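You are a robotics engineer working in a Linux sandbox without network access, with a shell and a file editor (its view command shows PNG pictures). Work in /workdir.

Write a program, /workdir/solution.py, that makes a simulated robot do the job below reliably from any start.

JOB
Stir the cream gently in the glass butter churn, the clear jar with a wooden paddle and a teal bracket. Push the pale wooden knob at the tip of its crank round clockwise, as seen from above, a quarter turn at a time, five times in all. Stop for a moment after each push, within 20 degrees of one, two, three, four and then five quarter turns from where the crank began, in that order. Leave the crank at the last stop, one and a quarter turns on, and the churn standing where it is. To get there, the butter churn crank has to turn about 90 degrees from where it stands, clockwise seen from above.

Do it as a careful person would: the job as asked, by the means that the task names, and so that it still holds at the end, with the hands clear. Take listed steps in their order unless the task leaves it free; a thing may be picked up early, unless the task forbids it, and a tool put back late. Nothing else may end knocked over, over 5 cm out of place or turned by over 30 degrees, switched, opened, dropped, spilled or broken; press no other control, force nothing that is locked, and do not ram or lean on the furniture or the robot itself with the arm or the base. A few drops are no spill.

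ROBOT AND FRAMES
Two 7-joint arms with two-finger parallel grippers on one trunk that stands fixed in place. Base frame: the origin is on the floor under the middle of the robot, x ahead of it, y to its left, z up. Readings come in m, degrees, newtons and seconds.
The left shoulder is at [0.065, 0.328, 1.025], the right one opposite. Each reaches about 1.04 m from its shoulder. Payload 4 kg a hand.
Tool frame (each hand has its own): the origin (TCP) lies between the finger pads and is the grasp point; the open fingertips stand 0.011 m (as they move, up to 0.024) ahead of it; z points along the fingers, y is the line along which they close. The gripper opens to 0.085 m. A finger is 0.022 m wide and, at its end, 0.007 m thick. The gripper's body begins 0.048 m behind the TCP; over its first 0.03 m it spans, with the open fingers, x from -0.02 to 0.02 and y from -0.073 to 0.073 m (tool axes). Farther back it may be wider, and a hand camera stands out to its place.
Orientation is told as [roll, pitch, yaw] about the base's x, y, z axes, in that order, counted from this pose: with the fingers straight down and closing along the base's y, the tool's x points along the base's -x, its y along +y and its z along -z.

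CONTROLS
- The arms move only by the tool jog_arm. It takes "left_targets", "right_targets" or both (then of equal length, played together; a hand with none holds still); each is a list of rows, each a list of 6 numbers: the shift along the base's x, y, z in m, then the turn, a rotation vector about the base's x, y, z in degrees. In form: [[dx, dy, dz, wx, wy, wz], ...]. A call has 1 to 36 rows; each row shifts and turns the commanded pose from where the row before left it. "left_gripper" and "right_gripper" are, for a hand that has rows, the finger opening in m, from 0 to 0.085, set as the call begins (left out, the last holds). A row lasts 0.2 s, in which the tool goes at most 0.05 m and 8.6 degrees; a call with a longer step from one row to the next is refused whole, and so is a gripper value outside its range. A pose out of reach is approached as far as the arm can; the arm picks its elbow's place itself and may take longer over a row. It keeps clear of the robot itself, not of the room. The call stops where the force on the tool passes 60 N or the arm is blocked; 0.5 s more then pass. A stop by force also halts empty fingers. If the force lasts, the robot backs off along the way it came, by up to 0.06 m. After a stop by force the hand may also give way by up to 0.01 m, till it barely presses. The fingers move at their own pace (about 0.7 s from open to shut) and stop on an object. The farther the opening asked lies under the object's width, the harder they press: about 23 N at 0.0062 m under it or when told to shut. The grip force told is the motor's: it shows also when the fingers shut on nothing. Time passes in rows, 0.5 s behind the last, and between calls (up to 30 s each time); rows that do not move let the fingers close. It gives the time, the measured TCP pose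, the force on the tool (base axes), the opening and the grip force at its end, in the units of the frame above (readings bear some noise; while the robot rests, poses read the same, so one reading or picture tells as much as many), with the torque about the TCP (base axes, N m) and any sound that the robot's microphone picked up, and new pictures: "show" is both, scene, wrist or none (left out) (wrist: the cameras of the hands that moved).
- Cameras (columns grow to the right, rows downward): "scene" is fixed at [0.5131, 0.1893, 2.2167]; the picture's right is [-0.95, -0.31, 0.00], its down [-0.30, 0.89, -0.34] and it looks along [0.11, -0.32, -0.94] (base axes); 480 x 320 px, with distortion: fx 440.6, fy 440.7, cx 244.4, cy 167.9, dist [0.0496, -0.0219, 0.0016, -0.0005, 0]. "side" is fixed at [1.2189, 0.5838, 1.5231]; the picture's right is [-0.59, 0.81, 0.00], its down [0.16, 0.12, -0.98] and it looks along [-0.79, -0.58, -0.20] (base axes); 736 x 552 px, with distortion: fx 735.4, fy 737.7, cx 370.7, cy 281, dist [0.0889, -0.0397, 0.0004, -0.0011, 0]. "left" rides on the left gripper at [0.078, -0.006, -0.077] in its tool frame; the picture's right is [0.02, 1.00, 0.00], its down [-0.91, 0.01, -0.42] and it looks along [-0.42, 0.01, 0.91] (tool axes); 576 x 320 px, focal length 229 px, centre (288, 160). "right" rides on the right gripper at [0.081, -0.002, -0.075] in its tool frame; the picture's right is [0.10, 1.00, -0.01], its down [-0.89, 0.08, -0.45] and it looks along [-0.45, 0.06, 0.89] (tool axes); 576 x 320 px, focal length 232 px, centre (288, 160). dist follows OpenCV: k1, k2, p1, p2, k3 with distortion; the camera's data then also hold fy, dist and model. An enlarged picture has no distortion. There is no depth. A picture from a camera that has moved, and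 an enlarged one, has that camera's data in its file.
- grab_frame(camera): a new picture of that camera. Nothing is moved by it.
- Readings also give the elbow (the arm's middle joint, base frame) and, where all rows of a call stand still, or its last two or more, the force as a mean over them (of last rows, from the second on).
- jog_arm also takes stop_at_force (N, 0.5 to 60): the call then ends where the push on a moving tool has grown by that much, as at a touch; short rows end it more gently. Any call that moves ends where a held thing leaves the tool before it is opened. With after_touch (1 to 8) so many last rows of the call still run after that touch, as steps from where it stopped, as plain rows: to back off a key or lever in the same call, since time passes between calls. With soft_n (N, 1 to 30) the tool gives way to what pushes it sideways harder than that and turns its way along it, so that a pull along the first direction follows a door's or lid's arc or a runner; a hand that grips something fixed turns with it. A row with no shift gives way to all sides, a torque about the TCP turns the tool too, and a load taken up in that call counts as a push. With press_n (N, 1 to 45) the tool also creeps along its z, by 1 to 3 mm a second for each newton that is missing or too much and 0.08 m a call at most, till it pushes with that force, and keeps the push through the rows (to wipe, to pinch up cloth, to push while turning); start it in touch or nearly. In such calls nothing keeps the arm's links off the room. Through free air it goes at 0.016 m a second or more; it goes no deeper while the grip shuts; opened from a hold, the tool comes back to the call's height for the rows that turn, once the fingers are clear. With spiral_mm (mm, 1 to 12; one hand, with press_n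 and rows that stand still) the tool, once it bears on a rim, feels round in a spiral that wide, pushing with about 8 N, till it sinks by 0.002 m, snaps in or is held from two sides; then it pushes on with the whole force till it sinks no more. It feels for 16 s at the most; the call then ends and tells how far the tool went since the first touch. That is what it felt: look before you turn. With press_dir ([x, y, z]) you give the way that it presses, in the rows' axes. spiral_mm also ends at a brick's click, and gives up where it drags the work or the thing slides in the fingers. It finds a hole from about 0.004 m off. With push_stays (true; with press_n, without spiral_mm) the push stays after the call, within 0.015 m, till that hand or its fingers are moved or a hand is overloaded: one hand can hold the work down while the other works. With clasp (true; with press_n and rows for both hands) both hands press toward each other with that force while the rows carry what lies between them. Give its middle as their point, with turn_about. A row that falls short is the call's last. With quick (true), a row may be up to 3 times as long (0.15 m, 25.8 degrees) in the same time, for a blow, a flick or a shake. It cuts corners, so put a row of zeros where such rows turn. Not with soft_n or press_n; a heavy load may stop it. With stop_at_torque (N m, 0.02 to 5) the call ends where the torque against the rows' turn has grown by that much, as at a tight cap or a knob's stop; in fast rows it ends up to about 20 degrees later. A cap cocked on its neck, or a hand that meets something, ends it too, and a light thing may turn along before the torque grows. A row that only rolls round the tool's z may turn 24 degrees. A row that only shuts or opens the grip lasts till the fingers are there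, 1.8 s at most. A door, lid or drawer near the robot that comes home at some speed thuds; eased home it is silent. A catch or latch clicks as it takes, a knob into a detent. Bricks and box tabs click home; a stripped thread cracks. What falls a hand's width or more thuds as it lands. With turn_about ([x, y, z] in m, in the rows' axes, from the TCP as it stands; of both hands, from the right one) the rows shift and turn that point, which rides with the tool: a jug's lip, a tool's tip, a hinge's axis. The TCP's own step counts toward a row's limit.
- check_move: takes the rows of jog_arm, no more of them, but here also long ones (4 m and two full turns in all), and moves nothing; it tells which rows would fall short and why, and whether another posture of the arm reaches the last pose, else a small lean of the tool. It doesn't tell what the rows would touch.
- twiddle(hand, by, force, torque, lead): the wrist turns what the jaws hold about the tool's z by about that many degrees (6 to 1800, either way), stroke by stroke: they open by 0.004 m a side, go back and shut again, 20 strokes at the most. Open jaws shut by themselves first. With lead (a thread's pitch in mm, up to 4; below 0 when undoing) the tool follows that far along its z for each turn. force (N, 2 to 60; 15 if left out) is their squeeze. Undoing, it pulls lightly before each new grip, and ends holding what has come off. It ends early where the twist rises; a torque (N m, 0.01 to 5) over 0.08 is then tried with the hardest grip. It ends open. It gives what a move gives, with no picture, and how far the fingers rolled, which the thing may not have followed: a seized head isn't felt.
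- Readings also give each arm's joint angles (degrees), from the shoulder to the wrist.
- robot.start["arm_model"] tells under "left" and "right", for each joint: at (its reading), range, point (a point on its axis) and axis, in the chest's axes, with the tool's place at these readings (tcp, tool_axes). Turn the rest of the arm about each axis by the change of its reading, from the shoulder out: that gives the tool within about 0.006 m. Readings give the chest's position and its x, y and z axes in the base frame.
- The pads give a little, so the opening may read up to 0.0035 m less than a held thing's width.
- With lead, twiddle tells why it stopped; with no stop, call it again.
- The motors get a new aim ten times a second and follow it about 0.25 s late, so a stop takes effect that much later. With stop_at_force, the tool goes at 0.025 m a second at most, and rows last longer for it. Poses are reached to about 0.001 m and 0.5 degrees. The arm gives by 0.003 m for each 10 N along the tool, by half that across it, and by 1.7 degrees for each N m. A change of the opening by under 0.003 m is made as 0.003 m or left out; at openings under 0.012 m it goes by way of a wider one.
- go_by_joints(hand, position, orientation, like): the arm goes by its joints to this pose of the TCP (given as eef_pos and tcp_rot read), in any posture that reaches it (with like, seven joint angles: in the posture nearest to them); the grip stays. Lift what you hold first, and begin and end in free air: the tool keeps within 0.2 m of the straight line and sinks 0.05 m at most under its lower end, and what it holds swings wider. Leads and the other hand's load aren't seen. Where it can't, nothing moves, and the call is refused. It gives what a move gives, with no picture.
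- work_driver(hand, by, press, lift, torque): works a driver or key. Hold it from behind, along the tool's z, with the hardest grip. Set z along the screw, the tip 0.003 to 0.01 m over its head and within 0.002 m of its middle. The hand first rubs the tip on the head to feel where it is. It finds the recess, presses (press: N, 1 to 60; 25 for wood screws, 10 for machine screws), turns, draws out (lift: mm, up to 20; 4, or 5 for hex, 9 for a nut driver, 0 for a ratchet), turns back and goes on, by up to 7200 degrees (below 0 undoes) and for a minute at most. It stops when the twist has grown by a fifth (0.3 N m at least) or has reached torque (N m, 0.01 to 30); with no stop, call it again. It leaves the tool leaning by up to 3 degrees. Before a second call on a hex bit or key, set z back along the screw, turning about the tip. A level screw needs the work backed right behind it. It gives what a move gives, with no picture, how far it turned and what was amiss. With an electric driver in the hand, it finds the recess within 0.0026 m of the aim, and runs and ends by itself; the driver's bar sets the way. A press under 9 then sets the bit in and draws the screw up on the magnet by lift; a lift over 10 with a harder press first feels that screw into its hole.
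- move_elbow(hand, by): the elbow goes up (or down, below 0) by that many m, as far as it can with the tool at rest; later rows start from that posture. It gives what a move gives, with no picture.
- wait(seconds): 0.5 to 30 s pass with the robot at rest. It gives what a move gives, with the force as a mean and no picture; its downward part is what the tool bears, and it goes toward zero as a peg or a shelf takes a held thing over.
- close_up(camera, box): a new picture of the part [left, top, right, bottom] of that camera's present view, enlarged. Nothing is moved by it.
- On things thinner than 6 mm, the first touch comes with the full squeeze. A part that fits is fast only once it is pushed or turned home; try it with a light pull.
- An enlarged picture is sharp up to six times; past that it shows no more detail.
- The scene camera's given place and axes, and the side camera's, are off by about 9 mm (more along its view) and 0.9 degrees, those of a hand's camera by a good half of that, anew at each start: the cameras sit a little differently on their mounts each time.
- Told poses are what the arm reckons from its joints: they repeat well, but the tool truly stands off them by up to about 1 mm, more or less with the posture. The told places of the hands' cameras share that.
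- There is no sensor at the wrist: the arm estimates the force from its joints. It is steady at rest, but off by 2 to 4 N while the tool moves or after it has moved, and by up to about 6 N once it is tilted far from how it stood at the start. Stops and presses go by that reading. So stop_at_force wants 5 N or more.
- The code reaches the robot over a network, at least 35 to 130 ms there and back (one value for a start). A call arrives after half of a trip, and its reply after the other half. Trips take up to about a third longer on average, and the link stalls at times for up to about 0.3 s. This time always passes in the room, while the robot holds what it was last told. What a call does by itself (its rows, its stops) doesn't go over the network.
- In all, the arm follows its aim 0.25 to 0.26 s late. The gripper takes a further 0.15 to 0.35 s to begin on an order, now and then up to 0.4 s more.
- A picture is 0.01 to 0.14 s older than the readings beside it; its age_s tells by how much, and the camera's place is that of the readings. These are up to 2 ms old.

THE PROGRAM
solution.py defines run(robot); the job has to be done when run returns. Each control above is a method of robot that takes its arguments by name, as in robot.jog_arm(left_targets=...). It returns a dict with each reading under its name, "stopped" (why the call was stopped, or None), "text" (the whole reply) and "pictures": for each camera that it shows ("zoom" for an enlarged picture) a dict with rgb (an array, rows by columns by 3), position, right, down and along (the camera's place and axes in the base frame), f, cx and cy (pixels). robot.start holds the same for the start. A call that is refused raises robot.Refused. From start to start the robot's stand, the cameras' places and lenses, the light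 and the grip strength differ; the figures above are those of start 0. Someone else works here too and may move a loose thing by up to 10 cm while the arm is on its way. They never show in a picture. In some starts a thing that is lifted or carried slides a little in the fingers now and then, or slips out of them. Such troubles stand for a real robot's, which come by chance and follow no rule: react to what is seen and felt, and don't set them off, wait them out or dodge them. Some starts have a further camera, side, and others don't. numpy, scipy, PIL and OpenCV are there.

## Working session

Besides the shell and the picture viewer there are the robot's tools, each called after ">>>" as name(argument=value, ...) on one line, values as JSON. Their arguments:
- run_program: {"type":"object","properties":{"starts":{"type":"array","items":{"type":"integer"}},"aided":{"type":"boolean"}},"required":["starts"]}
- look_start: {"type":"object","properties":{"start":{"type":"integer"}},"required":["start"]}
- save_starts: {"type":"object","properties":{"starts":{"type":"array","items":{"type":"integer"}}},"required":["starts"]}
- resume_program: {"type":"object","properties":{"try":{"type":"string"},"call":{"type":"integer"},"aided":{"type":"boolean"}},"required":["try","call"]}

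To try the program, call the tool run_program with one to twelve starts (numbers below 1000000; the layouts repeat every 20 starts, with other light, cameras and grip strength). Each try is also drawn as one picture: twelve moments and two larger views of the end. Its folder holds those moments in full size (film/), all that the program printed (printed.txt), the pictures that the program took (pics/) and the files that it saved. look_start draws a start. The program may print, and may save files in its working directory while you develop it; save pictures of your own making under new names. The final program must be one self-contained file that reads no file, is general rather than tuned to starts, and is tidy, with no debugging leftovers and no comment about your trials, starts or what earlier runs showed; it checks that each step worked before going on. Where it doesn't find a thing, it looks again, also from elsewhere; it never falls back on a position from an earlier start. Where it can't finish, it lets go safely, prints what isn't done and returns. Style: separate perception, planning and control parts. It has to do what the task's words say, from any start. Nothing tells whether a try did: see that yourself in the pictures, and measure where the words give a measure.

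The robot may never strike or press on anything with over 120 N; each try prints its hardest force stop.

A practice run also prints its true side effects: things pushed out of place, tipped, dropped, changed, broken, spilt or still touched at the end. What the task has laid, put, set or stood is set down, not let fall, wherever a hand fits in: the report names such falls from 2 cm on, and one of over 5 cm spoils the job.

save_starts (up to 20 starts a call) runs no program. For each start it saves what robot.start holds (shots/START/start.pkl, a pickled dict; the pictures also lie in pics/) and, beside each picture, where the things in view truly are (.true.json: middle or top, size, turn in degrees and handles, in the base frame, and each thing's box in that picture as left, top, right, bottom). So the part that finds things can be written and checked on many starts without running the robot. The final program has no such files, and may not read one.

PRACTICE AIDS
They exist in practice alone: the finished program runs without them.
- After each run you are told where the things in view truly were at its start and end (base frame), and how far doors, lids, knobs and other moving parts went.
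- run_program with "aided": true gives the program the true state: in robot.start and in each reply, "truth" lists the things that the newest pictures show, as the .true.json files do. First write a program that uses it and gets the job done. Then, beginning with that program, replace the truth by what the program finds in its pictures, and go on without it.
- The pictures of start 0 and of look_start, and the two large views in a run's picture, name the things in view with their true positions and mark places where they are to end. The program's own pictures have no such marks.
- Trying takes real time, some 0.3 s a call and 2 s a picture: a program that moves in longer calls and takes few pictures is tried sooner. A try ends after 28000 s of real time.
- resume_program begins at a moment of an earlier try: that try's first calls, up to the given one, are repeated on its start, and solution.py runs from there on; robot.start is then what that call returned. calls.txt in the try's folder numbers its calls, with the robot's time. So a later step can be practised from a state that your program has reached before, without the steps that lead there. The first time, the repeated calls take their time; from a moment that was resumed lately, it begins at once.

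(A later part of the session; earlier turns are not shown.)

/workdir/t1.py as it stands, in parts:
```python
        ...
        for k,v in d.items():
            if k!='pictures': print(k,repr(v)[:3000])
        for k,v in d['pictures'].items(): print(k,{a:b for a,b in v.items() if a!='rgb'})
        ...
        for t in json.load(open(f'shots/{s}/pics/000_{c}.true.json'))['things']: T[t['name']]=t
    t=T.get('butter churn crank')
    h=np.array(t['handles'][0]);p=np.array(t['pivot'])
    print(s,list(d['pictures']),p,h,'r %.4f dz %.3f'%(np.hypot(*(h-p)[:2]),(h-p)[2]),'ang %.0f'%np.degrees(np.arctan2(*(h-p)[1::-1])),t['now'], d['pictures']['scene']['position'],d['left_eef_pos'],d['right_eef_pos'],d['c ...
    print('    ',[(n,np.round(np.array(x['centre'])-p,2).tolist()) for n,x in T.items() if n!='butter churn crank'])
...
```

```bash
cd /workdir; cat > common.py <<'E'
import json,pickle,numpy as np,cv2,glob,os
def load(s):
    d=pickle.load(open(f'/workdir/shots/{s}/start.pkl','rb'))
    T={}
    for c in d['pictures']:
        for t in json.load(open(f'/workdir/shots/{s}/pics/000_{c}.true.json'))['things']: T[t['name']]=t
    return d,T
def proj(c,P):
    P=np.asarray(P,float)-np.asarray(c['position'])
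    z=P@np.asarray(c['along']);x=P@np.asarray(c['right'])/z;y=P@np.asarray(c['down'])/z
    if 'dist' in c:
        k1,k2,p1,p2,k3=c['dist'];r=x*x+y*y;g=1+k1*r+k2*r*r+k3*r**3
        x,y=x*g+2*p1*x*y+p2*(r+2*x*x),y*g+p1*(r+2*y*y)+2*p2*x*y
    return np.stack([c['f']*x+c['cx'],c.get('fy',c['f'])*y+c['cy']],-1)
def grid(ims,n):
    ims=list(ims)
    while len(ims)%n: ims.append(ims[0]*0)
    return np.vstack([np.hstack(ims[i:i+n]) for i in range(0,len(ims),n)])
E
cat > t2.py <<'E'
from common import *
A=[];B=[]
for s in range(40):
    d,T=load(s);t=T['butter churn crank'];p=np.array(t['pivot']);h=np.array(t['handles'][0])
    if s>=20: print(s,list(d['pictures']),p,h,'r %.4f dz %.3f'%(np.hypot(*(h-p)[:2]),(h-p)[2]),'ang %.0f'%np.degrees(np.arctan2(*(h-p)[1::-1])),d['left_eef_pos'],d['right_eef_pos'],d['pictures']['scene']['rgb'].shape)
    if 'butter churn' in T and s<20: print(s,T['butter churn'])
    for cam,L,w in (('scene',A,50),('side',B,110)):
        if cam not in d['pictures'] or s>=20: continue
        c=d['pictures'][cam];u=proj(c,p-[0,0,0.05])
        im=cv2.getRectSubPix(c['rgb'][...,::-1].copy(),(2*w,2*w),tuple(map(float,u)))
        im=cv2.resize(im,(300,300),interpolation=cv2.INTER_CUBIC);cv2.putText(im,str(s),(5,20),0,0.7,(0,255,255),2);L.append(im)
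cv2.imwrite('pics/a.png',grid(A,5));cv2.imwrite('pics/b.png',grid(B,5))
E
python t2.py
```

```text
1 {'name': 'butter churn', 'centre': [0.607, -0.053, 0.95], 'size': [0.142, 0.146, 0.176], 'yaw': 124.0, 'tilt': 0, 'foot_top_z': [0.862, 1.038], 'box': [69, 417, 201, 557]}
4 {'name': 'butter churn', 'centre': [0.62, -0.046, 0.938], 'size': [0.14, 0.144, 0.174], 'yaw': 63.0, 'tilt': 0, 'foot_top_z': [0.851, 1.025], 'box': [187, 435, 299, 554]}
5 {'name': 'butter churn', 'centre': [0.629, -0.046, 0.968], 'size': [0.144, 0.148, 0.178], 'yaw': 120.0, 'tilt': 0, 'foot_top_z': [0.879, 1.057], 'box': [130, 436, 254, 561]}
6 {'name': 'butter churn', 'centre': [0.7, -0.115, 1.046], 'size': [0.155, 0.159, 0.192], 'yaw': 121.0, 'tilt': 0, 'foot_top_z': [0.95, 1.142], 'box': [62, 431, 193, 576]}
7 {'name': 'butter churn', 'centre': [0.673, -0.049, 1.075], 'size': [0.161, 0.165, 0.199], 'yaw': 52.0, 'tilt': 0, 'foot_top_z': [0.976, 1.175], 'box': [255, 411, 384, 559]}
9 {'name': 'butter churn', 'centre': [0.602, 0.336, 1.083], 'size': [0.16, 0.165, 0.199], 'yaw': 110.0, 'tilt': 0, 'foot_top_z': [0.983, 1.182], 'box': [521, 413, 653, 556]}
16 {'name': 'butter churn', 'centre': [0.6, -0.031, 0.967], 'size': [0.144, 0.148, 0.178], 'yaw': 42.0, 'tilt': 0, 'foot_top_z': [0.878, 1.057], 'box': [424, 381, 517, 526]}
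17 {'name': 'butter churn', 'centre': [0.673, -0.038, 1.079], 'size': [0.162, 0.166, 0.201], 'yaw': 98.0, 'tilt': 0, 'foot_top_z': [0.979, 1.18], 'box': [211, 431, 340, 572]}
18 {'name': 'butter churn', 'centre': [0.604, -0.045, 0.973], 'size': [0.146, 0.15, 0.181], 'yaw': 137.0, 'tilt': 0, 'foot_top_z': [0.883, 1.064], 'box': [137, 432, 259, 555]}
19 {'name': 'butter churn', 'centre': [0.592, -0.044, 0.975], 'size': [0.145, 0.149, 0.18], 'yaw': 148.0, 'tilt': 0, 'foot_top_z': [0.885, 1.065], 'box': [494, 451, 619, 558]}
20 ['scene', 'right', 'left', 'side'] [ 0.73  -0.072  1.178] [ 0.774 -0.033  1.211] r 0.0588 dz 0.033 ang 42 [0.3742, 0.3357, 1.129] [0.3732, -0.3355, 1.129] (320, 480, 3)
21 ['scene', 'right', 'left', 'side'] [ 0.609 -0.051  1.042] [ 0.58  -0.008  1.071] r 0.0519 dz 0.029 ang 124 [0.3739, 0.3355, 1.1291] [0.4991, -0.335, 1.1293] (320, 480, 3)
22 ['scene', 'right', 'left', 'side'] [ 0.695 -0.012  1.152] [0.715 0.041 1.184] r 0.0566 dz 0.032 ang 69 [0.3741, 0.3355, 1.1293] [0.373, -0.3355, 1.1288] (320, 480, 3)
23 ['scene', 'right', 'left', 'side'] [ 0.75  -0.059  1.169] [ 0.783 -0.011  1.202] r 0.0582 dz 0.033 ang 55 [0.3736, 0.3354, 1.1292] [0.3733, -0.3348, 1.1296] (320, 480, 3)
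24 ['scene', 'right', 'left', 'side'] [ 0.622 -0.047  1.028] [ 6.450e-01 -1.000e-03  1.057e+00] r 0.0514 dz 0.029 ang 63 [0.3736, 0.3357, 1.1292] [0.3734, -0.3353, 1.1291] (320, 480, 3)
25 ['scene', 'right', 'left', 'side'] [ 0.631 -0.045  1.061] [6.05e-01 1.00e-03 1.09e+00] r 0.0528 dz 0.029 ang 119 [0.3741, 0.3353, 1.1292] [0.4989, -0.3351, 1.1294] (320, 480, 3)
26 ['scene', 'right', 'left', 'side'] [ 0.702 -0.113  1.146] [ 0.672 -0.065  1.178] r 0.0566 dz 0.032 ang 122 [0.3737, 0.3355, 1.1293] [0.3739, -0.335, 1.1291] (320, 480, 3)
27 ['scene', 'right', 'left', 'side'] [ 0.675 -0.05   1.179] [ 0.712 -0.004  1.212] r 0.0590 dz 0.033 ang 51 [0.3734, 0.335, 1.1292] [0.3739, -0.3349, 1.1289] (320, 480, 3)
28 ['scene', 'right', 'left', 'side'] [ 0.692 -0.037  1.139] [0.726 0.009 1.171] r 0.0572 dz 0.032 ang 54 [0.3739, 0.3355, 1.1295] [0.3732, -0.3359, 1.1292] (320, 480, 3)
29 ['scene', 'right', 'left', 'side'] [0.604 0.337 1.186] [0.584 0.392 1.219] r 0.0585 dz 0.033 ang 110 [0.3739, 0.335, 1.1295] [0.3736, -0.3355, 1.1293] (320, 480, 3)
30 ['scene', 'right', 'left', 'side'] [0.704 0.004 1.165] [0.733 0.054 1.198] r 0.0578 dz 0.033 ang 60 [0.3742, 0.335, 1.1292] [0.3738, -0.3349, 1.1293] (320, 480, 3)
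31 ['scene', 'right', 'left', 'side'] [ 0.707 -0.022  1.081] [0.753 0.005 1.111] r 0.0533 dz 0.030 ang 30 [0.3735, 0.3352, 1.1291] [0.3739, -0.3352, 1.1291] (320, 480, 3)
32 ['scene', 'right', 'left', 'side'] [ 0.73  -0.029  1.143] [0.734 0.028 1.175] r 0.0571 dz 0.032 ang 86 [0.3739, 0.3351, 1.1295] [0.3733, -0.3353, 1.1295] (320, 480, 3)
33 ['scene', 'right', 'left', 'side'] [0.733 0.02  1.183] [0.749 0.077 1.216] r 0.0592 dz 0.033 ang 74 [0.3736, 0.3357, 1.1293] [0.3735, -0.3358, 1.1292] (320, 480, 3)
34 ['scene', 'right', 'left', 'side'] [ 0.693 -0.023  1.169] [0.736 0.016 1.201] r 0.0581 dz 0.032 ang 42 [0.3735, 0.3362, 1.129] [0.3725, -0.3353, 1.1289] (320, 480, 3)
35 ['scene', 'right', 'left', 'side'] [ 0.687 -0.019  1.139] [0.689 0.038 1.171] r 0.0570 dz 0.032 ang 88 [0.374, 0.3346, 1.1293] [0.3734, -0.3354, 1.1292] (320, 480, 3)
36 ['scene', 'right', 'left', 'side'] [ 0.602 -0.032  1.06 ] [0.641 0.003 1.09 ] r 0.0524 dz 0.030 ang 42 [0.3741, 0.3356, 1.1291] [0.4994, -0.3345, 1.1296] (320, 480, 3)
37 ['scene', 'right', 'left', 'side'] [ 0.675 -0.038  1.184] [0.667 0.021 1.217] r 0.0595 dz 0.033 ang 98 [0.3738, 0.3354, 1.1293] [0.3734, -0.3355, 1.1296] (320, 480, 3)
38 ['scene', 'right', 'left', 'side'] [ 0.606 -0.044  1.067] [ 0.567 -0.007  1.098] r 0.0538 dz 0.031 ang 137 [0.3737, 0.3353, 1.1291] [0.3742, -0.3353, 1.1293] (320, 480, 3)
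39 ['scene', 'right', 'left', 'side'] [ 0.593 -0.042  1.069] [ 0.548 -0.014  1.099] r 0.0530 dz 0.030 ang 148 [0.3736, 0.3352, 1.1291] [0.3738, -0.3355, 1.1291] (320, 480, 3)
```

View /workdir/pics/a.png

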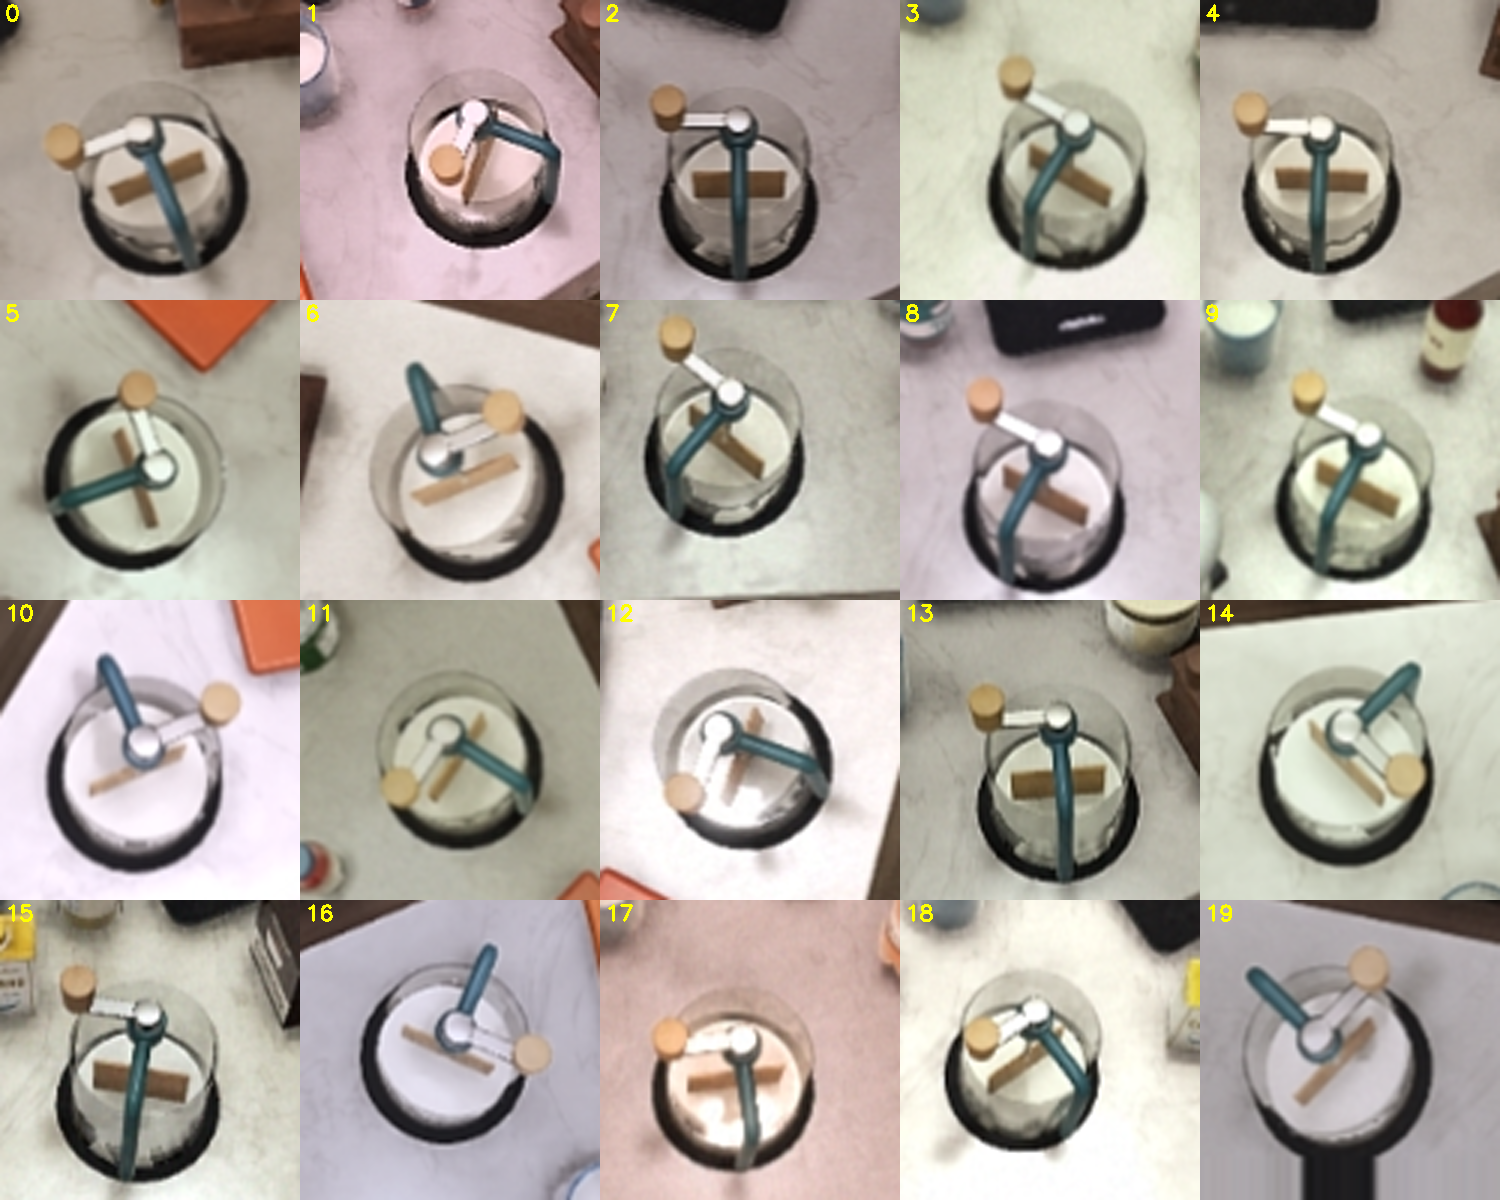

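View /workdir/pics/b.png

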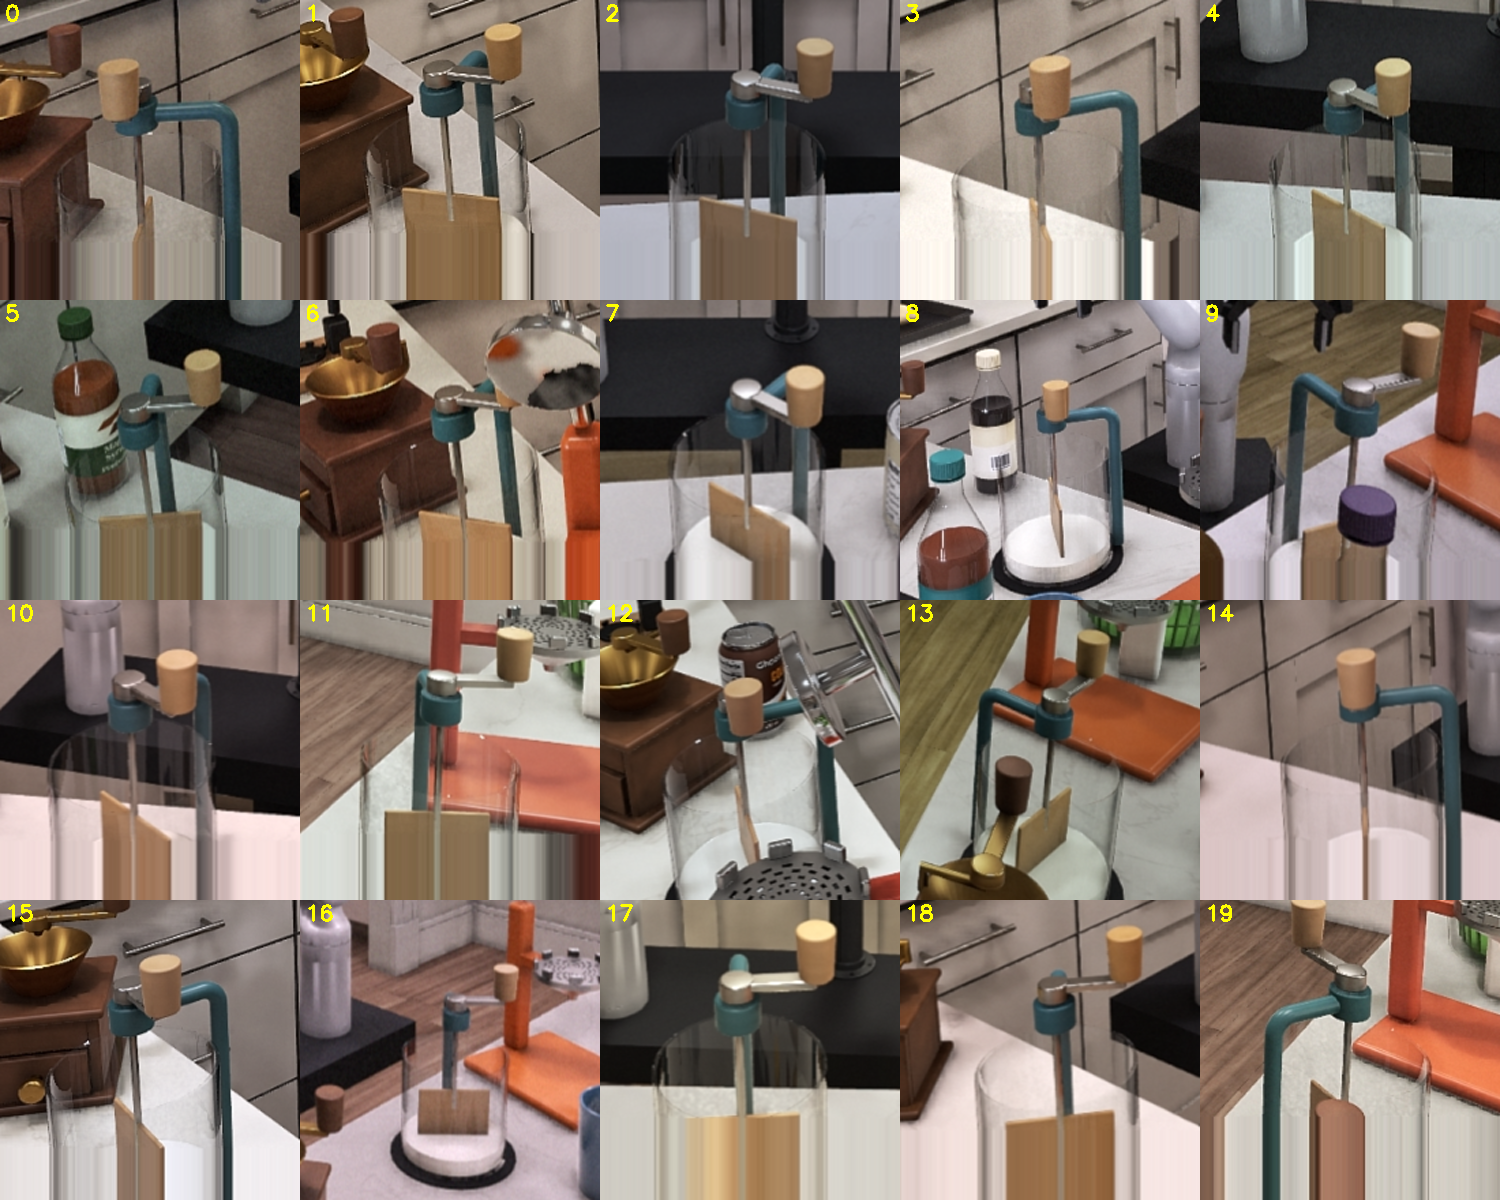

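```bash
cd /workdir; cat > t3.py <<'E'
from common import *
for s in range(20):
    T={}
    for k in (s,s+20): T.update(load(k)[1])
    p=np.array(T['butter churn crank']['pivot'])
    l=T.get('citrus press lever')
    o=[]
    if l: o+=['lever piv',np.round(l['pivot']-p,2),'handle',np.round(l['handles'][0]-p,2)]
    for n,t in T.items():
        if 'foot_top_z' in t and np.hypot(*(t['centre']-p)[:2])<0.3 and t['foot_top_z'][1]>p[2]-0.02 and 'churn' not in n and 'press' not in n: o+=[n[-10:],np.round((t['centre']-p)[:2],2),'top %.3f'%(t['foot_top_z'][1]-p[2])]
    print(s,*o)
E
python t3.py
cat > solution.py <<'E'
import numpy as np, pickle
from scipy.spatial.transform import Rotation as Rot
R0=np.diag([-1.,1,-1])
def tool(psi,th,roll=0):
    psi,th=np.radians([psi,th])
    z=np.array([np.sin(th)*np.cos(psi),np.sin(th)*np.sin(psi),-np.cos(th)])
    x=np.array([np.cos(th)*np.cos(psi),np.cos(th)*np.sin(psi),np.sin(th)])
    return np.column_stack([x,np.cross(z,x),z])@Rot.from_euler('z',roll,degrees=True).as_matrix()
class Arm:
    def __init__(s,robot,h): s.r=robot;s.h=h;s.last=robot.start;s.log=[];s.p,s.R=s.pose()
    def pose(s): return np.array(s.last[s.h+'_eef_pos']),Rot.from_euler('xyz',s.last[s.h+'_tcp_rot'],degrees=True).as_matrix()@R0
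    def go(s,poses,step=0.03,turn=8,**kw):
        rows=[];p,R=s.p,s.R
        for q,Q in poses:
            w=Rot.from_matrix(Q@R.T).as_rotvec(degrees=True);d=q-p
            n=max(1,int(np.ceil(max(np.linalg.norm(d)/step,np.linalg.norm(w)/turn))))
            rows+=[(np.r_[d,w]/n).tolist()]*n;p,R=q,Q
        show=kw.pop('show',None)
        for i in range(0,len(rows),36):
            k=dict(kw)
            if show and i+36>=len(rows): k['show']=show
            s.last=s.r.jog_arm(**{s.h+'_targets':rows[i:i+36]},**k)
        s.p,s.R=p,R
        a,A=s.pose()
        print('t',s.last['t'],'n',len(rows),'err',np.round((a-p)*1e3,1),np.round(Rot.from_matrix(A@R.T).as_rotvec(degrees=True),1),s.last['stopped'],s.last[s.h+'_joint angles'],s.last[s.h+'_elbow'],s.last[s.h+'_contact_force'])
        if show:
            s.log.append(s.last)
            for t in s.last.get('truth',[]):
                if t['name']=='butter churn crank': print('   ',t['now'],t['pivot'],t['handles'])
def run(robot):
    tr=robot.start['truth']
    if isinstance(tr,dict): print(tr.keys()); tr=tr['things']
    t=[t for t in tr if t['name']=='butter churn crank'][0]
    P=np.array(t['pivot']);K=np.array(t['handles'][0]);r=np.hypot(*(K-P)[:2]);a0=np.arctan2(*(K-P)[1::-1]);sc=r/0.055
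    h='left' if P[1]>0.15 else 'right';sg=1 if h=='left' else -1
    S=np.array([0.065,0.328*sg,1.025]);psi=np.degrees(np.arctan2(*(P-S)[1::-1]));hd=np.array([np.cos(np.radians(psi)),np.sin(np.radians(psi)),0]);sd=np.array([-hd[1],hd[0],0]);Z=np.array([0,0,1.])
    A=Arm(robot,h);A.log.append(robot.start)
    th=50
    p0=A.p
    A.go([(p0+[0,0,0.06],A.R),(np.array([0.42,p0[1],1.33]),tool(0,35,180))],show='wrist')
    q=P-0.25*hd+0.17*Z
    A.go([(A.p+(q-A.p)*k/6,tool(psi*k/6,35+15*k/6,sg*(180-30*k))) for k in range(1,7)],show='both',**{h+'_gripper':0.0})
    for dp,dt,ro in ((0,50,0),(25,55,0),(-25,55,0),(0,40,0),(0,50,40),(0,50,-40)):
        R=tool(psi+dp,dt,ro);look=R@np.array([-0.34,0,0.94]);cam=P+0.02*Z-0.22*look
        A.go([(cam-R@[0.079,0,-0.076],R)],show='wrist')
        if dp==0 and ro==0: A.log.append(robot.close_up(camera=h,box=[168,50,408,230]))
    R=tool(psi,th)
    rk=0.0115*sc;top=P[2]+0.046*sc;low=P[2]+0.02*sc
    # finger section
    c=np.array([[x,y,0.024] for x in(-.011,.011) for y in (-.007,.007)])@R.T
    z=low-c[:,2].min();up=c+np.outer((top-z-c[:,2])/-R[2,2],-R[:,2]);pts=np.vstack([c,up])[:,:2]
    def at(a,gap=0):
        t=np.array([np.sin(a),-np.cos(a)]);d=pts@t;w=np.exp((d-d.max())/0.004);s=w@pts/w.sum();s+=t*(d.max()-s@t)
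        return np.r_[P[:2]+r*np.array([np.cos(a),np.sin(a)])-t*(rk+gap)-s,z]
    A.go([(at(a0,0.012)+0.06*Z,R)],show='wrist')
    A.go([(at(a0,0.012),R)],step=0.01,show='both')
    for k in range(5):
        aa=a0-np.radians(np.linspace(90*k,90*k+90,25))
        A.go([(at(a),R) for a in aa],step=0.008,show='both')
        A.go([(at(aa[-1],0.008),R)],step=0.004,show='wrist')
    A.go([(A.p+0.08*Z,R)],show='both')
    print(A.last['text'])
    pickle.dump([dict(x) for x in A.log],open('log.pkl','wb'))
E
```

```text
0 lever piv [-0.07  0.36  0.06] handle [0.01 0.3  0.32] er vinegar [-0.08  0.17] top 0.032
1 lever piv [-0.05  0.28  0.05] handle [0.03 0.26 0.29] ginger ale [ 0.17 -0.16] top 0.043
2 lever piv [-0.1   0.31  0.06] handle [-0.01  0.34  0.31]
3
4 lever piv [-0.03  0.19  0.05] handle [0.03 0.25 0.28]  rinse aid [-0.07 -0.19] top -0.009
5 lever piv [-0.06  0.27  0.05] handle [0.02 0.22 0.29] aple syrup [-0.08 -0.14] top 0.000 ginger ale [ 0.04 -0.17] top 0.043
6
7 lever piv [-0.11  0.35  0.06] handle [-0.01  0.34  0.32] ginger ale [0.07 0.16] top 0.048
8 lever piv [-0.11  0.27  0.05] handle [-0.01  0.26  0.31]  soy sauce [-0.09 -0.2 ] top 0.000
9 lever piv [-0.25  0.2   0.06] handle [-0.16  0.25  0.32] gar bottle [0.18 0.05] top 0.022
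10 lever piv [-0.06  0.34  0.06] handle [0.01 0.27 0.32]
11 lever piv [-0.06  0.21  0.05] handle [0.02 0.24 0.29]
12 lever piv [-0.08  0.25  0.05] handle [0.02 0.23 0.31]
13 lever piv [-0.12  0.35  0.06] handle [-0.02  0.33  0.32]
14 lever piv [-0.07  0.28  0.06] handle [0.02 0.3  0.32]
15 lever piv [-0.07  0.31  0.05] handle [0.03 0.31 0.31]
16 lever piv [-0.08  0.25  0.05] handle [0.01 0.23 0.29]
17 lever piv [-0.05  0.23  0.06] handle [0.02 0.29 0.33]
18 lever piv [-0.09  0.22  0.05] handle [-0.    0.22  0.29]
19 lever piv [-0.03  0.29  0.05] handle [0.05 0.28 0.29] te vinegar [ 0.16 -0.13] top 0.067
```

>>> run_program(starts=[8], aided=true)

```text
start 8: the program ran to its end; ended at 60 s after 23 calls; force stops 0; side effects: none; picture: runs/003_start8/film.png
truly, at the start (base frame, m): butter churn crank middle [0.704, -0.02, 1.082], turned to 0.0 degrees (shut 0.0, open 360.0); bottle of soy sauce middle [0.606, -0.242, 1.04], turned 27.0 degrees; citrus press middle [0.672, 0.219, 1.063], turned 82.0 degrees; spice mill crank middle [0.725, -0.272, 1.126], turned to 0.0 degrees (shut 0.0, open 360.0); salad spinner crank middle [0.702, 0.481, 1.111], turned to 0.0 degrees (shut 0.0, open 360.0); citrus press lever middle [0.654, 0.222, 1.346], turned to -70.0 degrees (shut -70.0, open 8.0); nutcracker lever middle [0.66, -0.573, 1.18], turned to -95.0 degrees (shut -95.0, open 8.0); salad spinner middle [0.699, 0.566, 1.013], turned 92.0 degrees; spice mill middle [0.751, -0.317, 1.021], turned 120.0 degrees; spice mill drawer middle [0.77, -0.306, 0.97], slid to 0.0 (shut 0.0, open 0.073); salad spinner basket middle [0.698, 0.592, 0.997], turned to 0.0 degrees (shut 0.0, open 360.0)
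truly, at the end (base frame, m): butter churn crank middle [0.708, -0.051, 1.082], turned to -455.3 degrees (shut 0.0, open 360.0); spice mill crank middle [0.725, -0.272, 1.126], turned to 0.0 degrees (shut 0.0, open 360.0); bottle of iced tea middle [0.906, 0.051, 1.063], turned -45.0 degrees; butter churn middle [0.69, -0.036, 1.038], turned 53.0 degrees; citrus press lever middle [0.654, 0.222, 1.346], turned to -70.0 degrees (shut -70.0, open 8.0); citrus press middle [0.672, 0.219, 1.063], turned 82.0 degrees; bottle of soy sauce middle [0.606, -0.242, 1.04], turned 27.0 degrees; salad spinner crank middle [0.702, 0.481, 1.111], turned to 0.0 degrees (shut 0.0, open 360.0); cream jug middle [0.914, 0.167, 0.995], turned -155.0 degrees; kitchen scale middle [0.967, -0.097, 0.951], turned 94.0 degrees; lid middle [0.946, -0.26, 1.011], turned 71.0 degrees; spice mill middle [0.751, -0.317, 1.021], turned 120.0 degrees; spice mill drawer middle [0.77, -0.306, 0.97], slid to 0.0 (shut 0.0, open 0.073); salad spinner middle [0.699, 0.566, 1.013], turned 92.0 degrees; jar of peppercorns middle [0.946, -0.26, 0.978], turned 71.0 degrees; kitchen scale tare button middle [1.052, -0.034, 0.961], slid to -0.0 (shut 0.0, open 0.002)
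truly, parts that move: butter churn crank turns from 0 (shut) to 360 (open) degrees: 0 at the start, -455.3 to 0 on the way, -455.3 at the end; spice mill crank turns from 0 (shut) to 360 (open) degrees: 0 at the start, 0 to 0 on the way, 0 at the end; salad spinner crank turns from 0 (shut) to 360 (open) degrees: 0 at the start, 0 to 0 on the way, 0 at the end; citrus press lever turns from -70 (shut) to 8 (open) degrees: -70 at the start, -70 to -70 on the way, -70 at the end; nutcracker lever turns from -95 (shut) to 8 (open) degrees: -95 at the start, -95 to -95 on the way, -95 at the end; spice mill drawer slides from 0 (shut) to 73 (open) mm: 0 at the start, 0 to 0 on the way, 0 at the end; salad spinner basket turns from 0 (shut) to 360 (open) degrees: 0 at the start, 0 to 0 on the way, 0 at the end; kitchen scale tare button slides from 0 (shut) to 2 (open) mm: -0 at the start, -0 to -0 on the way, -0 at the end
] None [29.0, 17.4, 14.4, 80.8, -18.3, 33.7, 18.2] [0.1741, -0.2728, 1.426] [-0.3, -1.1, -1.1]
    -186.9 [0.692, -0.037, 1.139] [[0.652, -0.078, 1.171]]
t 38.5 n 2 err [0.1 0.1 0. ] [ 0.   0.1 -0.1] None [27.6, 18.1, 13.8, 79.9, -19.3, 34.1, 19.5] [0.18, -0.2742, 1.4241] [-1.8, -0.7, -2.3]
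    -184.9 [0.692, -0.037, 1.139] [[0.654, -0.08, 1.171]]
t 44.5 n 27 err [-0.2  0.2  0.3] [-0.1  0.2 -0.2] None [47.1, 12.1, 21.3, 88.1, -3.2, 30.8, -1.6] [0.126, -0.2671, 1.4361] [-0.1, -2.1, -1.0]
    -270.3 [0.692, -0.037, 1.139] [[0.646, -0.002, 1.171]]
t 45.5 n 2 err [0.5 0.1 0.3] [ 0.   0.1 -0.1] None [46.8, 11.1, 21.1, 89.4, -3.3, 30.4, -1.1] [0.121, -0.2729, 1.4371] [0.3, -0.7, -0.1]
    -270.3 [0.692, -0.037, 1.139] [[0.646, -0.002, 1.171]]
t 51.3 n 25 err [ 0.6 -0.5  0.4] [-0.   0.2 -0.1] None [41.1, 24.2, 17.8, 71.2, -7.9, 35.9, 0.9] [0.1951, -0.22, 1.408] [-2.3, 0.0, -2.6]
    -361.2 [0.692, -0.037, 1.139] [[0.727, 0.008, 1.171]]
t 52.3 n 2 err [-0.5 -0.1  0.2] [ 0.   0.1 -0.1] None [42.6, 23.7, 18.4, 72.1, -7.0, 35.5, -0.5] [0.1899, -0.219, 1.4092] [-0.2, -1.4, -1.4]
    -361.2 [0.692, -0.037, 1.139] [[0.727, 0.008, 1.171]]
t 57.9 n 25 err [-0.2 -0.4  0.4] [-0.   0.1 -0.1] None [26.3, 29.4, 10.9, 62.3, -15.1, 39.6, 12.9] [0.2481, -0.2429, 1.391] [0.2, 0.8, 0.8]
    -455.3 [0.692, -0.037, 1.139] [[0.734, -0.075, 1.171]]
t 59.0 n 2 err [ 0.6  0.  -0.5] [-0.   0.2 -0.1] None [26.7, 30.6, 11.2, 60.4, -14.9, 40.3, 12.1] [0.2547, -0.2379, 1.3862] [-0.5, -1.3, -0.9]
    -455.3 [0.692, -0.037, 1.139] [[0.734, -0.075, 1.171]]
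t 60.4 n 3 err [ 0.1 -0.3  0.3] [-0.1  0.2 -0.1] None [25.8, 32.2, 12.3, 42.7, -13.8, 56.2, 8.8] [0.2651, -0.237, 1.3798] [-0.8, -1.1, -1.7]
    -455.3 [0.692, -0.037, 1.139] [[0.734, -0.075, 1.171]]
t: 60.4
left_eef_pos: [0.3741, 0.3356, 1.1294]
left_tcp_rot: [0.0, -0.1, 0.1]
left_contact_force: [1.1, -0.5, 1.7]
left_torque: [0.07, 0.26, -0.1]
left_grip_width: 0.0852
left_grasp_force: 0.1
left_joint angles: [109.1, -33.3, 66.5, 92.8, 30.8, 100.2, 139.5]
left_elbow: [0.142, 0.5409, 1.3802]
right_eef_pos: [0.7675, -0.0412, 1.264]
right_tcp_rot: [0.0, 49.8, -155.2]
right_contact_force: [-0.8, -1.1, -1.7]
right_torque: [0.21, -0.03, 0.16]
right_grip_width: 0.0
right_grasp_force: 17.5
right_joint angles: [25.8, 32.2, 12.3, 42.7, -13.8, 56.2, 8.8]
right_elbow: [0.2651, -0.237, 1.3798]
right joints allow a turn about the tool's z of: [200.0, -180.0]
chest position: [-0.0, -0.0, 1.0249]
chest axes: [[1.0, 0.0, 0.0], [0.0, 1.0, 0.0], [0.0, 0.0, 1.0]]
```

View /workdir/runs/003_start8/film.png

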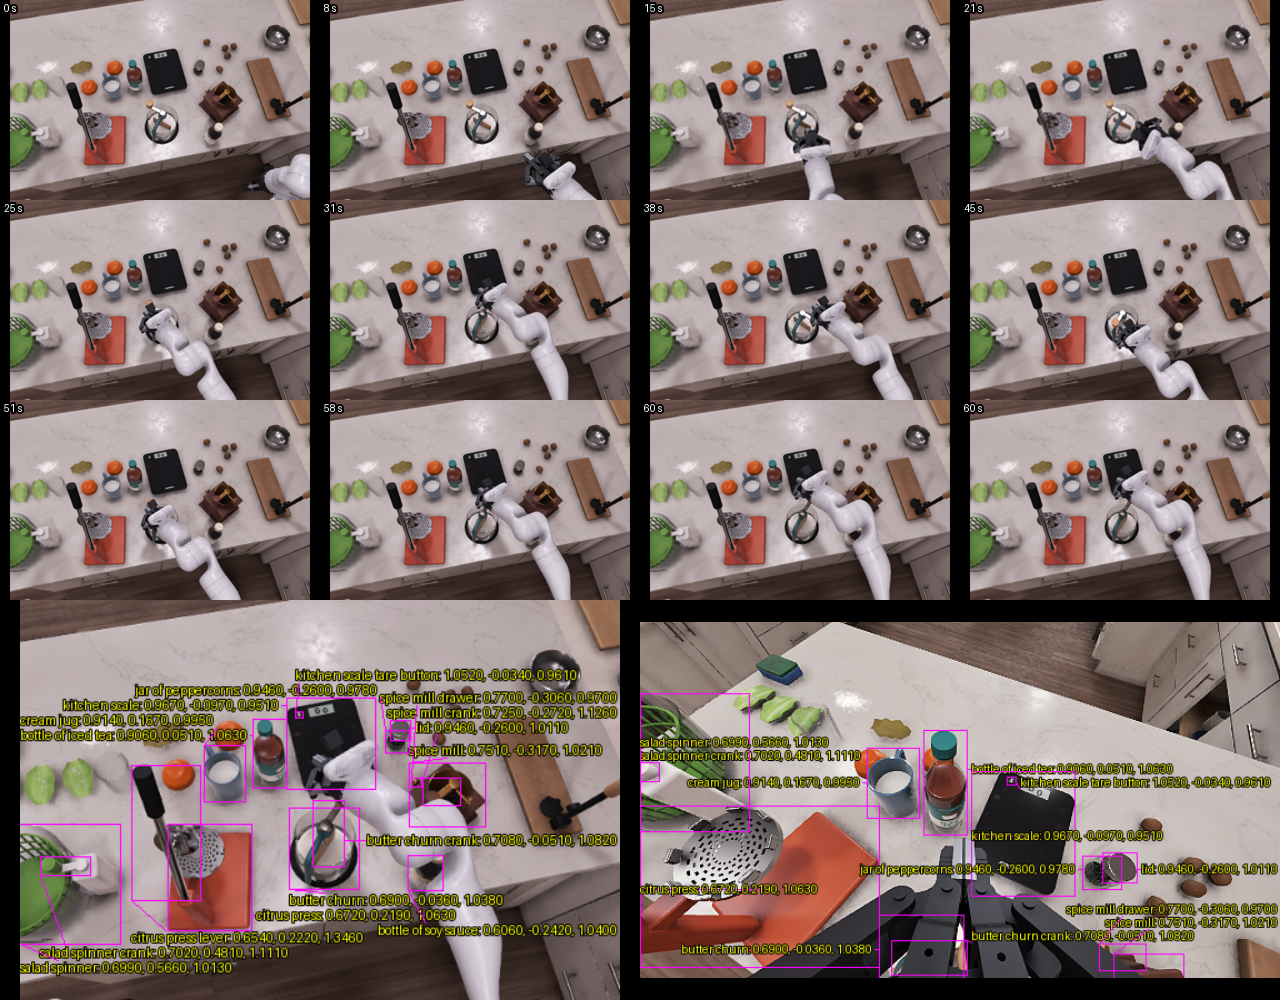

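```bash
cd /workdir; ls runs runs/003_start8 runs/003_start8/*/; head -32 runs/003_start8/printed.txt
```

```text
runs:
003_start8

runs/003_start8:
calls.txt
film
film.png
log.pkl
pics
printed.txt
solution.py

runs/003_start8/film/:
00_0s.png
01_8s.png
02_15s.png
03_21s.png
04_25s.png
05_31s.png
06_38s.png
07_45s.png
08_51s.png
09_58s.png
10_60s.png
11_60s.png

runs/003_start8/pics/:
000_left.json
000_left.png
000_right.json
000_right.png
000_scene.json
000_scene.png
000_side.json
000_side.png
001_right.json
001_right.png
002_right.json
002_right.png
002_scene.json
002_scene.png
003_right.json
003_right.png
004_zoom.json
004_zoom.png
005_right.json
005_right.png
006_right.json
006_right.png
008_right.json
008_right.png
009_zoom.json
009_zoom.png
010_right.json
010_right.png
011_right.json
011_right.png
013_right.json
013_right.png
014_right.json
014_right.png
014_scene.json
014_scene.png
015_right.json
015_right.png
015_scene.json
015_scene.png
016_right.json
016_right.png
017_right.json
017_right.png
017_scene.json
017_scene.png
018_right.json
018_right.png
019_right.json
019_right.png
019_scene.json
019_scene.png
020_right.json
020_right.png
021_right.json
021_right.png
021_scene.json
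021_scene.png
022_right.json
022_right.png
023_right.json
023_right.png
023_scene.json
023_scene.png
024_right.json
024_right.png
025_right.json
025_right.png
025_scene.json
025_scene.png
t 2.3 n 8 err [ 0.1 -0.3  1. ] [ 0.  -0.1  0.2] None [95.1, -29.2, 36.1, 75.5, 47.4, 101.0, 141.7] [0.084, -0.53, 1.394] [-2.3, -2.0, -0.1]
    0.0 [0.692, -0.037, 1.139] [[0.726, 0.009, 1.171]]
t 7.7 n 24 err [ 0.3 -0.7 -0.5] [-0.2  0.1  0.1] None [58.2, -15.3, 21.7, 90.1, 15.9, 55.2, -12.7] [0.008, -0.426, 1.4311] [-1.3, -0.6, -0.4]
    0.0 [0.692, -0.037, 1.139] [[0.726, 0.009, 1.171]]
t 9.7 n 6 err [ 0.7 -1.3 -0.2] [-0.3  0.1  0.1] None [54.8, 5.9, 34.7, 85.7, -8.8, 39.9, 7.5] [0.0919, -0.295, 1.4429] [-0.7, -0.1, -1.9]
    0.0 [0.692, -0.037, 1.139] [[0.726, 0.009, 1.171]]
t 11.6 n 4 err [ 0.2 -0.   0.4] [-0.  -0.2 -0.2] None [16.7, 11.5, 18.5, 84.2, -54.4, 55.9, 70.3] [0.1439, -0.311, 1.437] [-0.5, -1.3, -2.3]
    0.0 [0.692, -0.037, 1.139] [[0.726, 0.009, 1.171]]
t 14.8 n 7 err [-0.2 -0.7 -0.1] [-0.2 -0.   0.3] None [87.1, 14.6, 52.8, 85.0, 29.7, 44.4, -53.2] [0.074, -0.2199, 1.4309] [-1.5, -1.3, 0.3]
    0.0 [0.692, -0.037, 1.139] [[0.726, 0.009, 1.171]]
t 16.5 n 4 err [ 0.2  0.9 -0.1] [0.1 0.  0.2] None [40.1, 14.2, 22.3, 65.5, -9.5, 61.5, 6.1] [0.1439, -0.2671, 1.4321] [-1.9, -0.7, -2.1]
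    0.0 [0.692, -0.037, 1.139] [[0.726, 0.009, 1.171]]
t 18.4 n 6 err [-0.6 -0.5 -0.2] [-0.   0.2  0.2] None [47.7, 5.7, 25.9, 85.4, -6.4, 39.8, -34.9] [0.0939, -0.3012, 1.4429] [-2.3, 0.1, -0.9]
    0.0 [0.692, -0.037, 1.139] [[0.726, 0.009, 1.171]]
t 21.3 n 11 err [-0.2  0.4 -0.2] [ 0.  -0.1  0.1] None [38.7, 5.5, 16.5, 85.5, -4.9, 39.1, 44.4] [0.0972, -0.308, 1.4429] [-0.5, -1.4, -1.2]
    0.0 [0.692, -0.037, 1.139] [[0.726, 0.009, 1.171]]
t 23.2 n 6 err [-0.3 -0.2  0.8] [ 0.1  0.3 -0.3] None [46.1, 23.9, 25.6, 61.3, -11.3, 47.0, 1.3] [0.1839, -0.2089, 1.4082] [-1.5, -1.6, -1.1]
    0.0 [0.692, -0.037, 1.139] [[0.726, 0.009, 1.171]]
t 25.2 n 7 err [-0.6  0.1 -0.1] [ 0.   0.1 -0.1] None [46.6, 23.8, 24.2, 72.7, -11.3, 35.6, 2.2] [0.1831, -0.209, 1.4089] [-2.0, -1.4, -0.6]
    0.0 [0.692, -0.037, 1.139] [[0.726, 0.009, 1.171]]
t 31.0 n 26 err [-0.8 -0.   0.3] [-0.   0.2 -0.1] None [29.1, 29.5, 16.2, 62.5, -19.8, 40.2, 15.5] [0.2449, -0.2332, 1.39] [-0.8, 1.3, 0.9]
    -96.0 [0.692, -0.037, 1.139] [[0.734, -0.076, 1.171]]
t 32.0 n 2 err [-0.1  0.2 -1. ] [-0.1  0.2 -0.1] None [29.4, 30.7, 16.4, 60.8, -19.6, 40.7, 14.8] [0.2513, -0.2289, 1.386] [-1.6, -0.9, -2.1]
    -96.0 [0.692, -0.037, 1.139] [[0.734, -0.076, 1.171]]
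t 37.5 n 25 err [-0.5  0.2 -0.2] [-0.   0.2 -0.1] None [29.0, 17.4, 14.4, 80.8, -18.3, 33.7, 18.2] [0.1741, -0.2728, 1.426] [-0.3, -1.1, -1.1]
    -186.9 [0.692, -0.037, 1.139] [[0.652, -0.078, 1.171]]
t 38.5 n 2 err [0.1 0.1 0. ] [ 0.   0.1 -0.1] None [27.6, 18.1, 13.8, 79.9, -19.3, 34.1, 19.5] [0.18, -0.2742, 1.4241] [-1.8, -0.7, -2.3]
    -184.9 [0.692, -0.037, 1.139] [[0.654, -0.08, 1.171]]
t 44.5 n 27 err [-0.2  0.2  0.3] [-0.1  0.2 -0.2] None [47.1, 12.1, 21.3, 88.1, -3.2, 30.8, -1.6] [0.126, -0.2671, 1.4361] [-0.1, -2.1, -1.0]
    -270.3 [0.692, -0.037, 1.139] [[0.646, -0.002, 1.171]]
t 45.5 n 2 err [0.5 0.1 0.3] [ 0.   0.1 -0.1] None [46.8, 11.1, 21.1, 89.4, -3.3, 30.4, -1.1] [0.121, -0.2729, 1.4371] [0.3, -0.7, -0.1]
    -270.3 [0.692, -0.037, 1.139] [[0.646, -0.002, 1.171]]
```

```bash
cd /workdir; cat > t4.py <<'E'
from common import *
d='runs/003_start8/pics/'
cv2.imwrite('pics/a.png',grid([cv2.imread(d+f'{i:03d}_right.png') for i in (2,3,5,6,8,10,13,14,15,17,19,20)],3))
print(open(d+'004_zoom.json').read(),open(d+'003_right.json').read(),cv2.imread(d+'004_zoom.png').shape)
E
python t4.py
```

```text
{"position": [0.5891, -0.0815, 1.354], "right": [0.4663, -0.8838, 0.038], "down": [-0.7793, -0.4308, -0.4551], "along": [0.4186, 0.1826, -0.8896], "f": 358.3, "cx": 288.0, "cy": 195.6, "age_s": 0.042} {"position": [0.589, -0.0817, 1.3542], "right": [0.466, -0.884, 0.038], "down": [-0.7795, -0.4305, -0.4548], "along": [0.4184, 0.1824, -0.8897], "f": 201.5, "cx": 288.0, "cy": 160.0, "age_s": 0.033} (320, 576, 3)
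```

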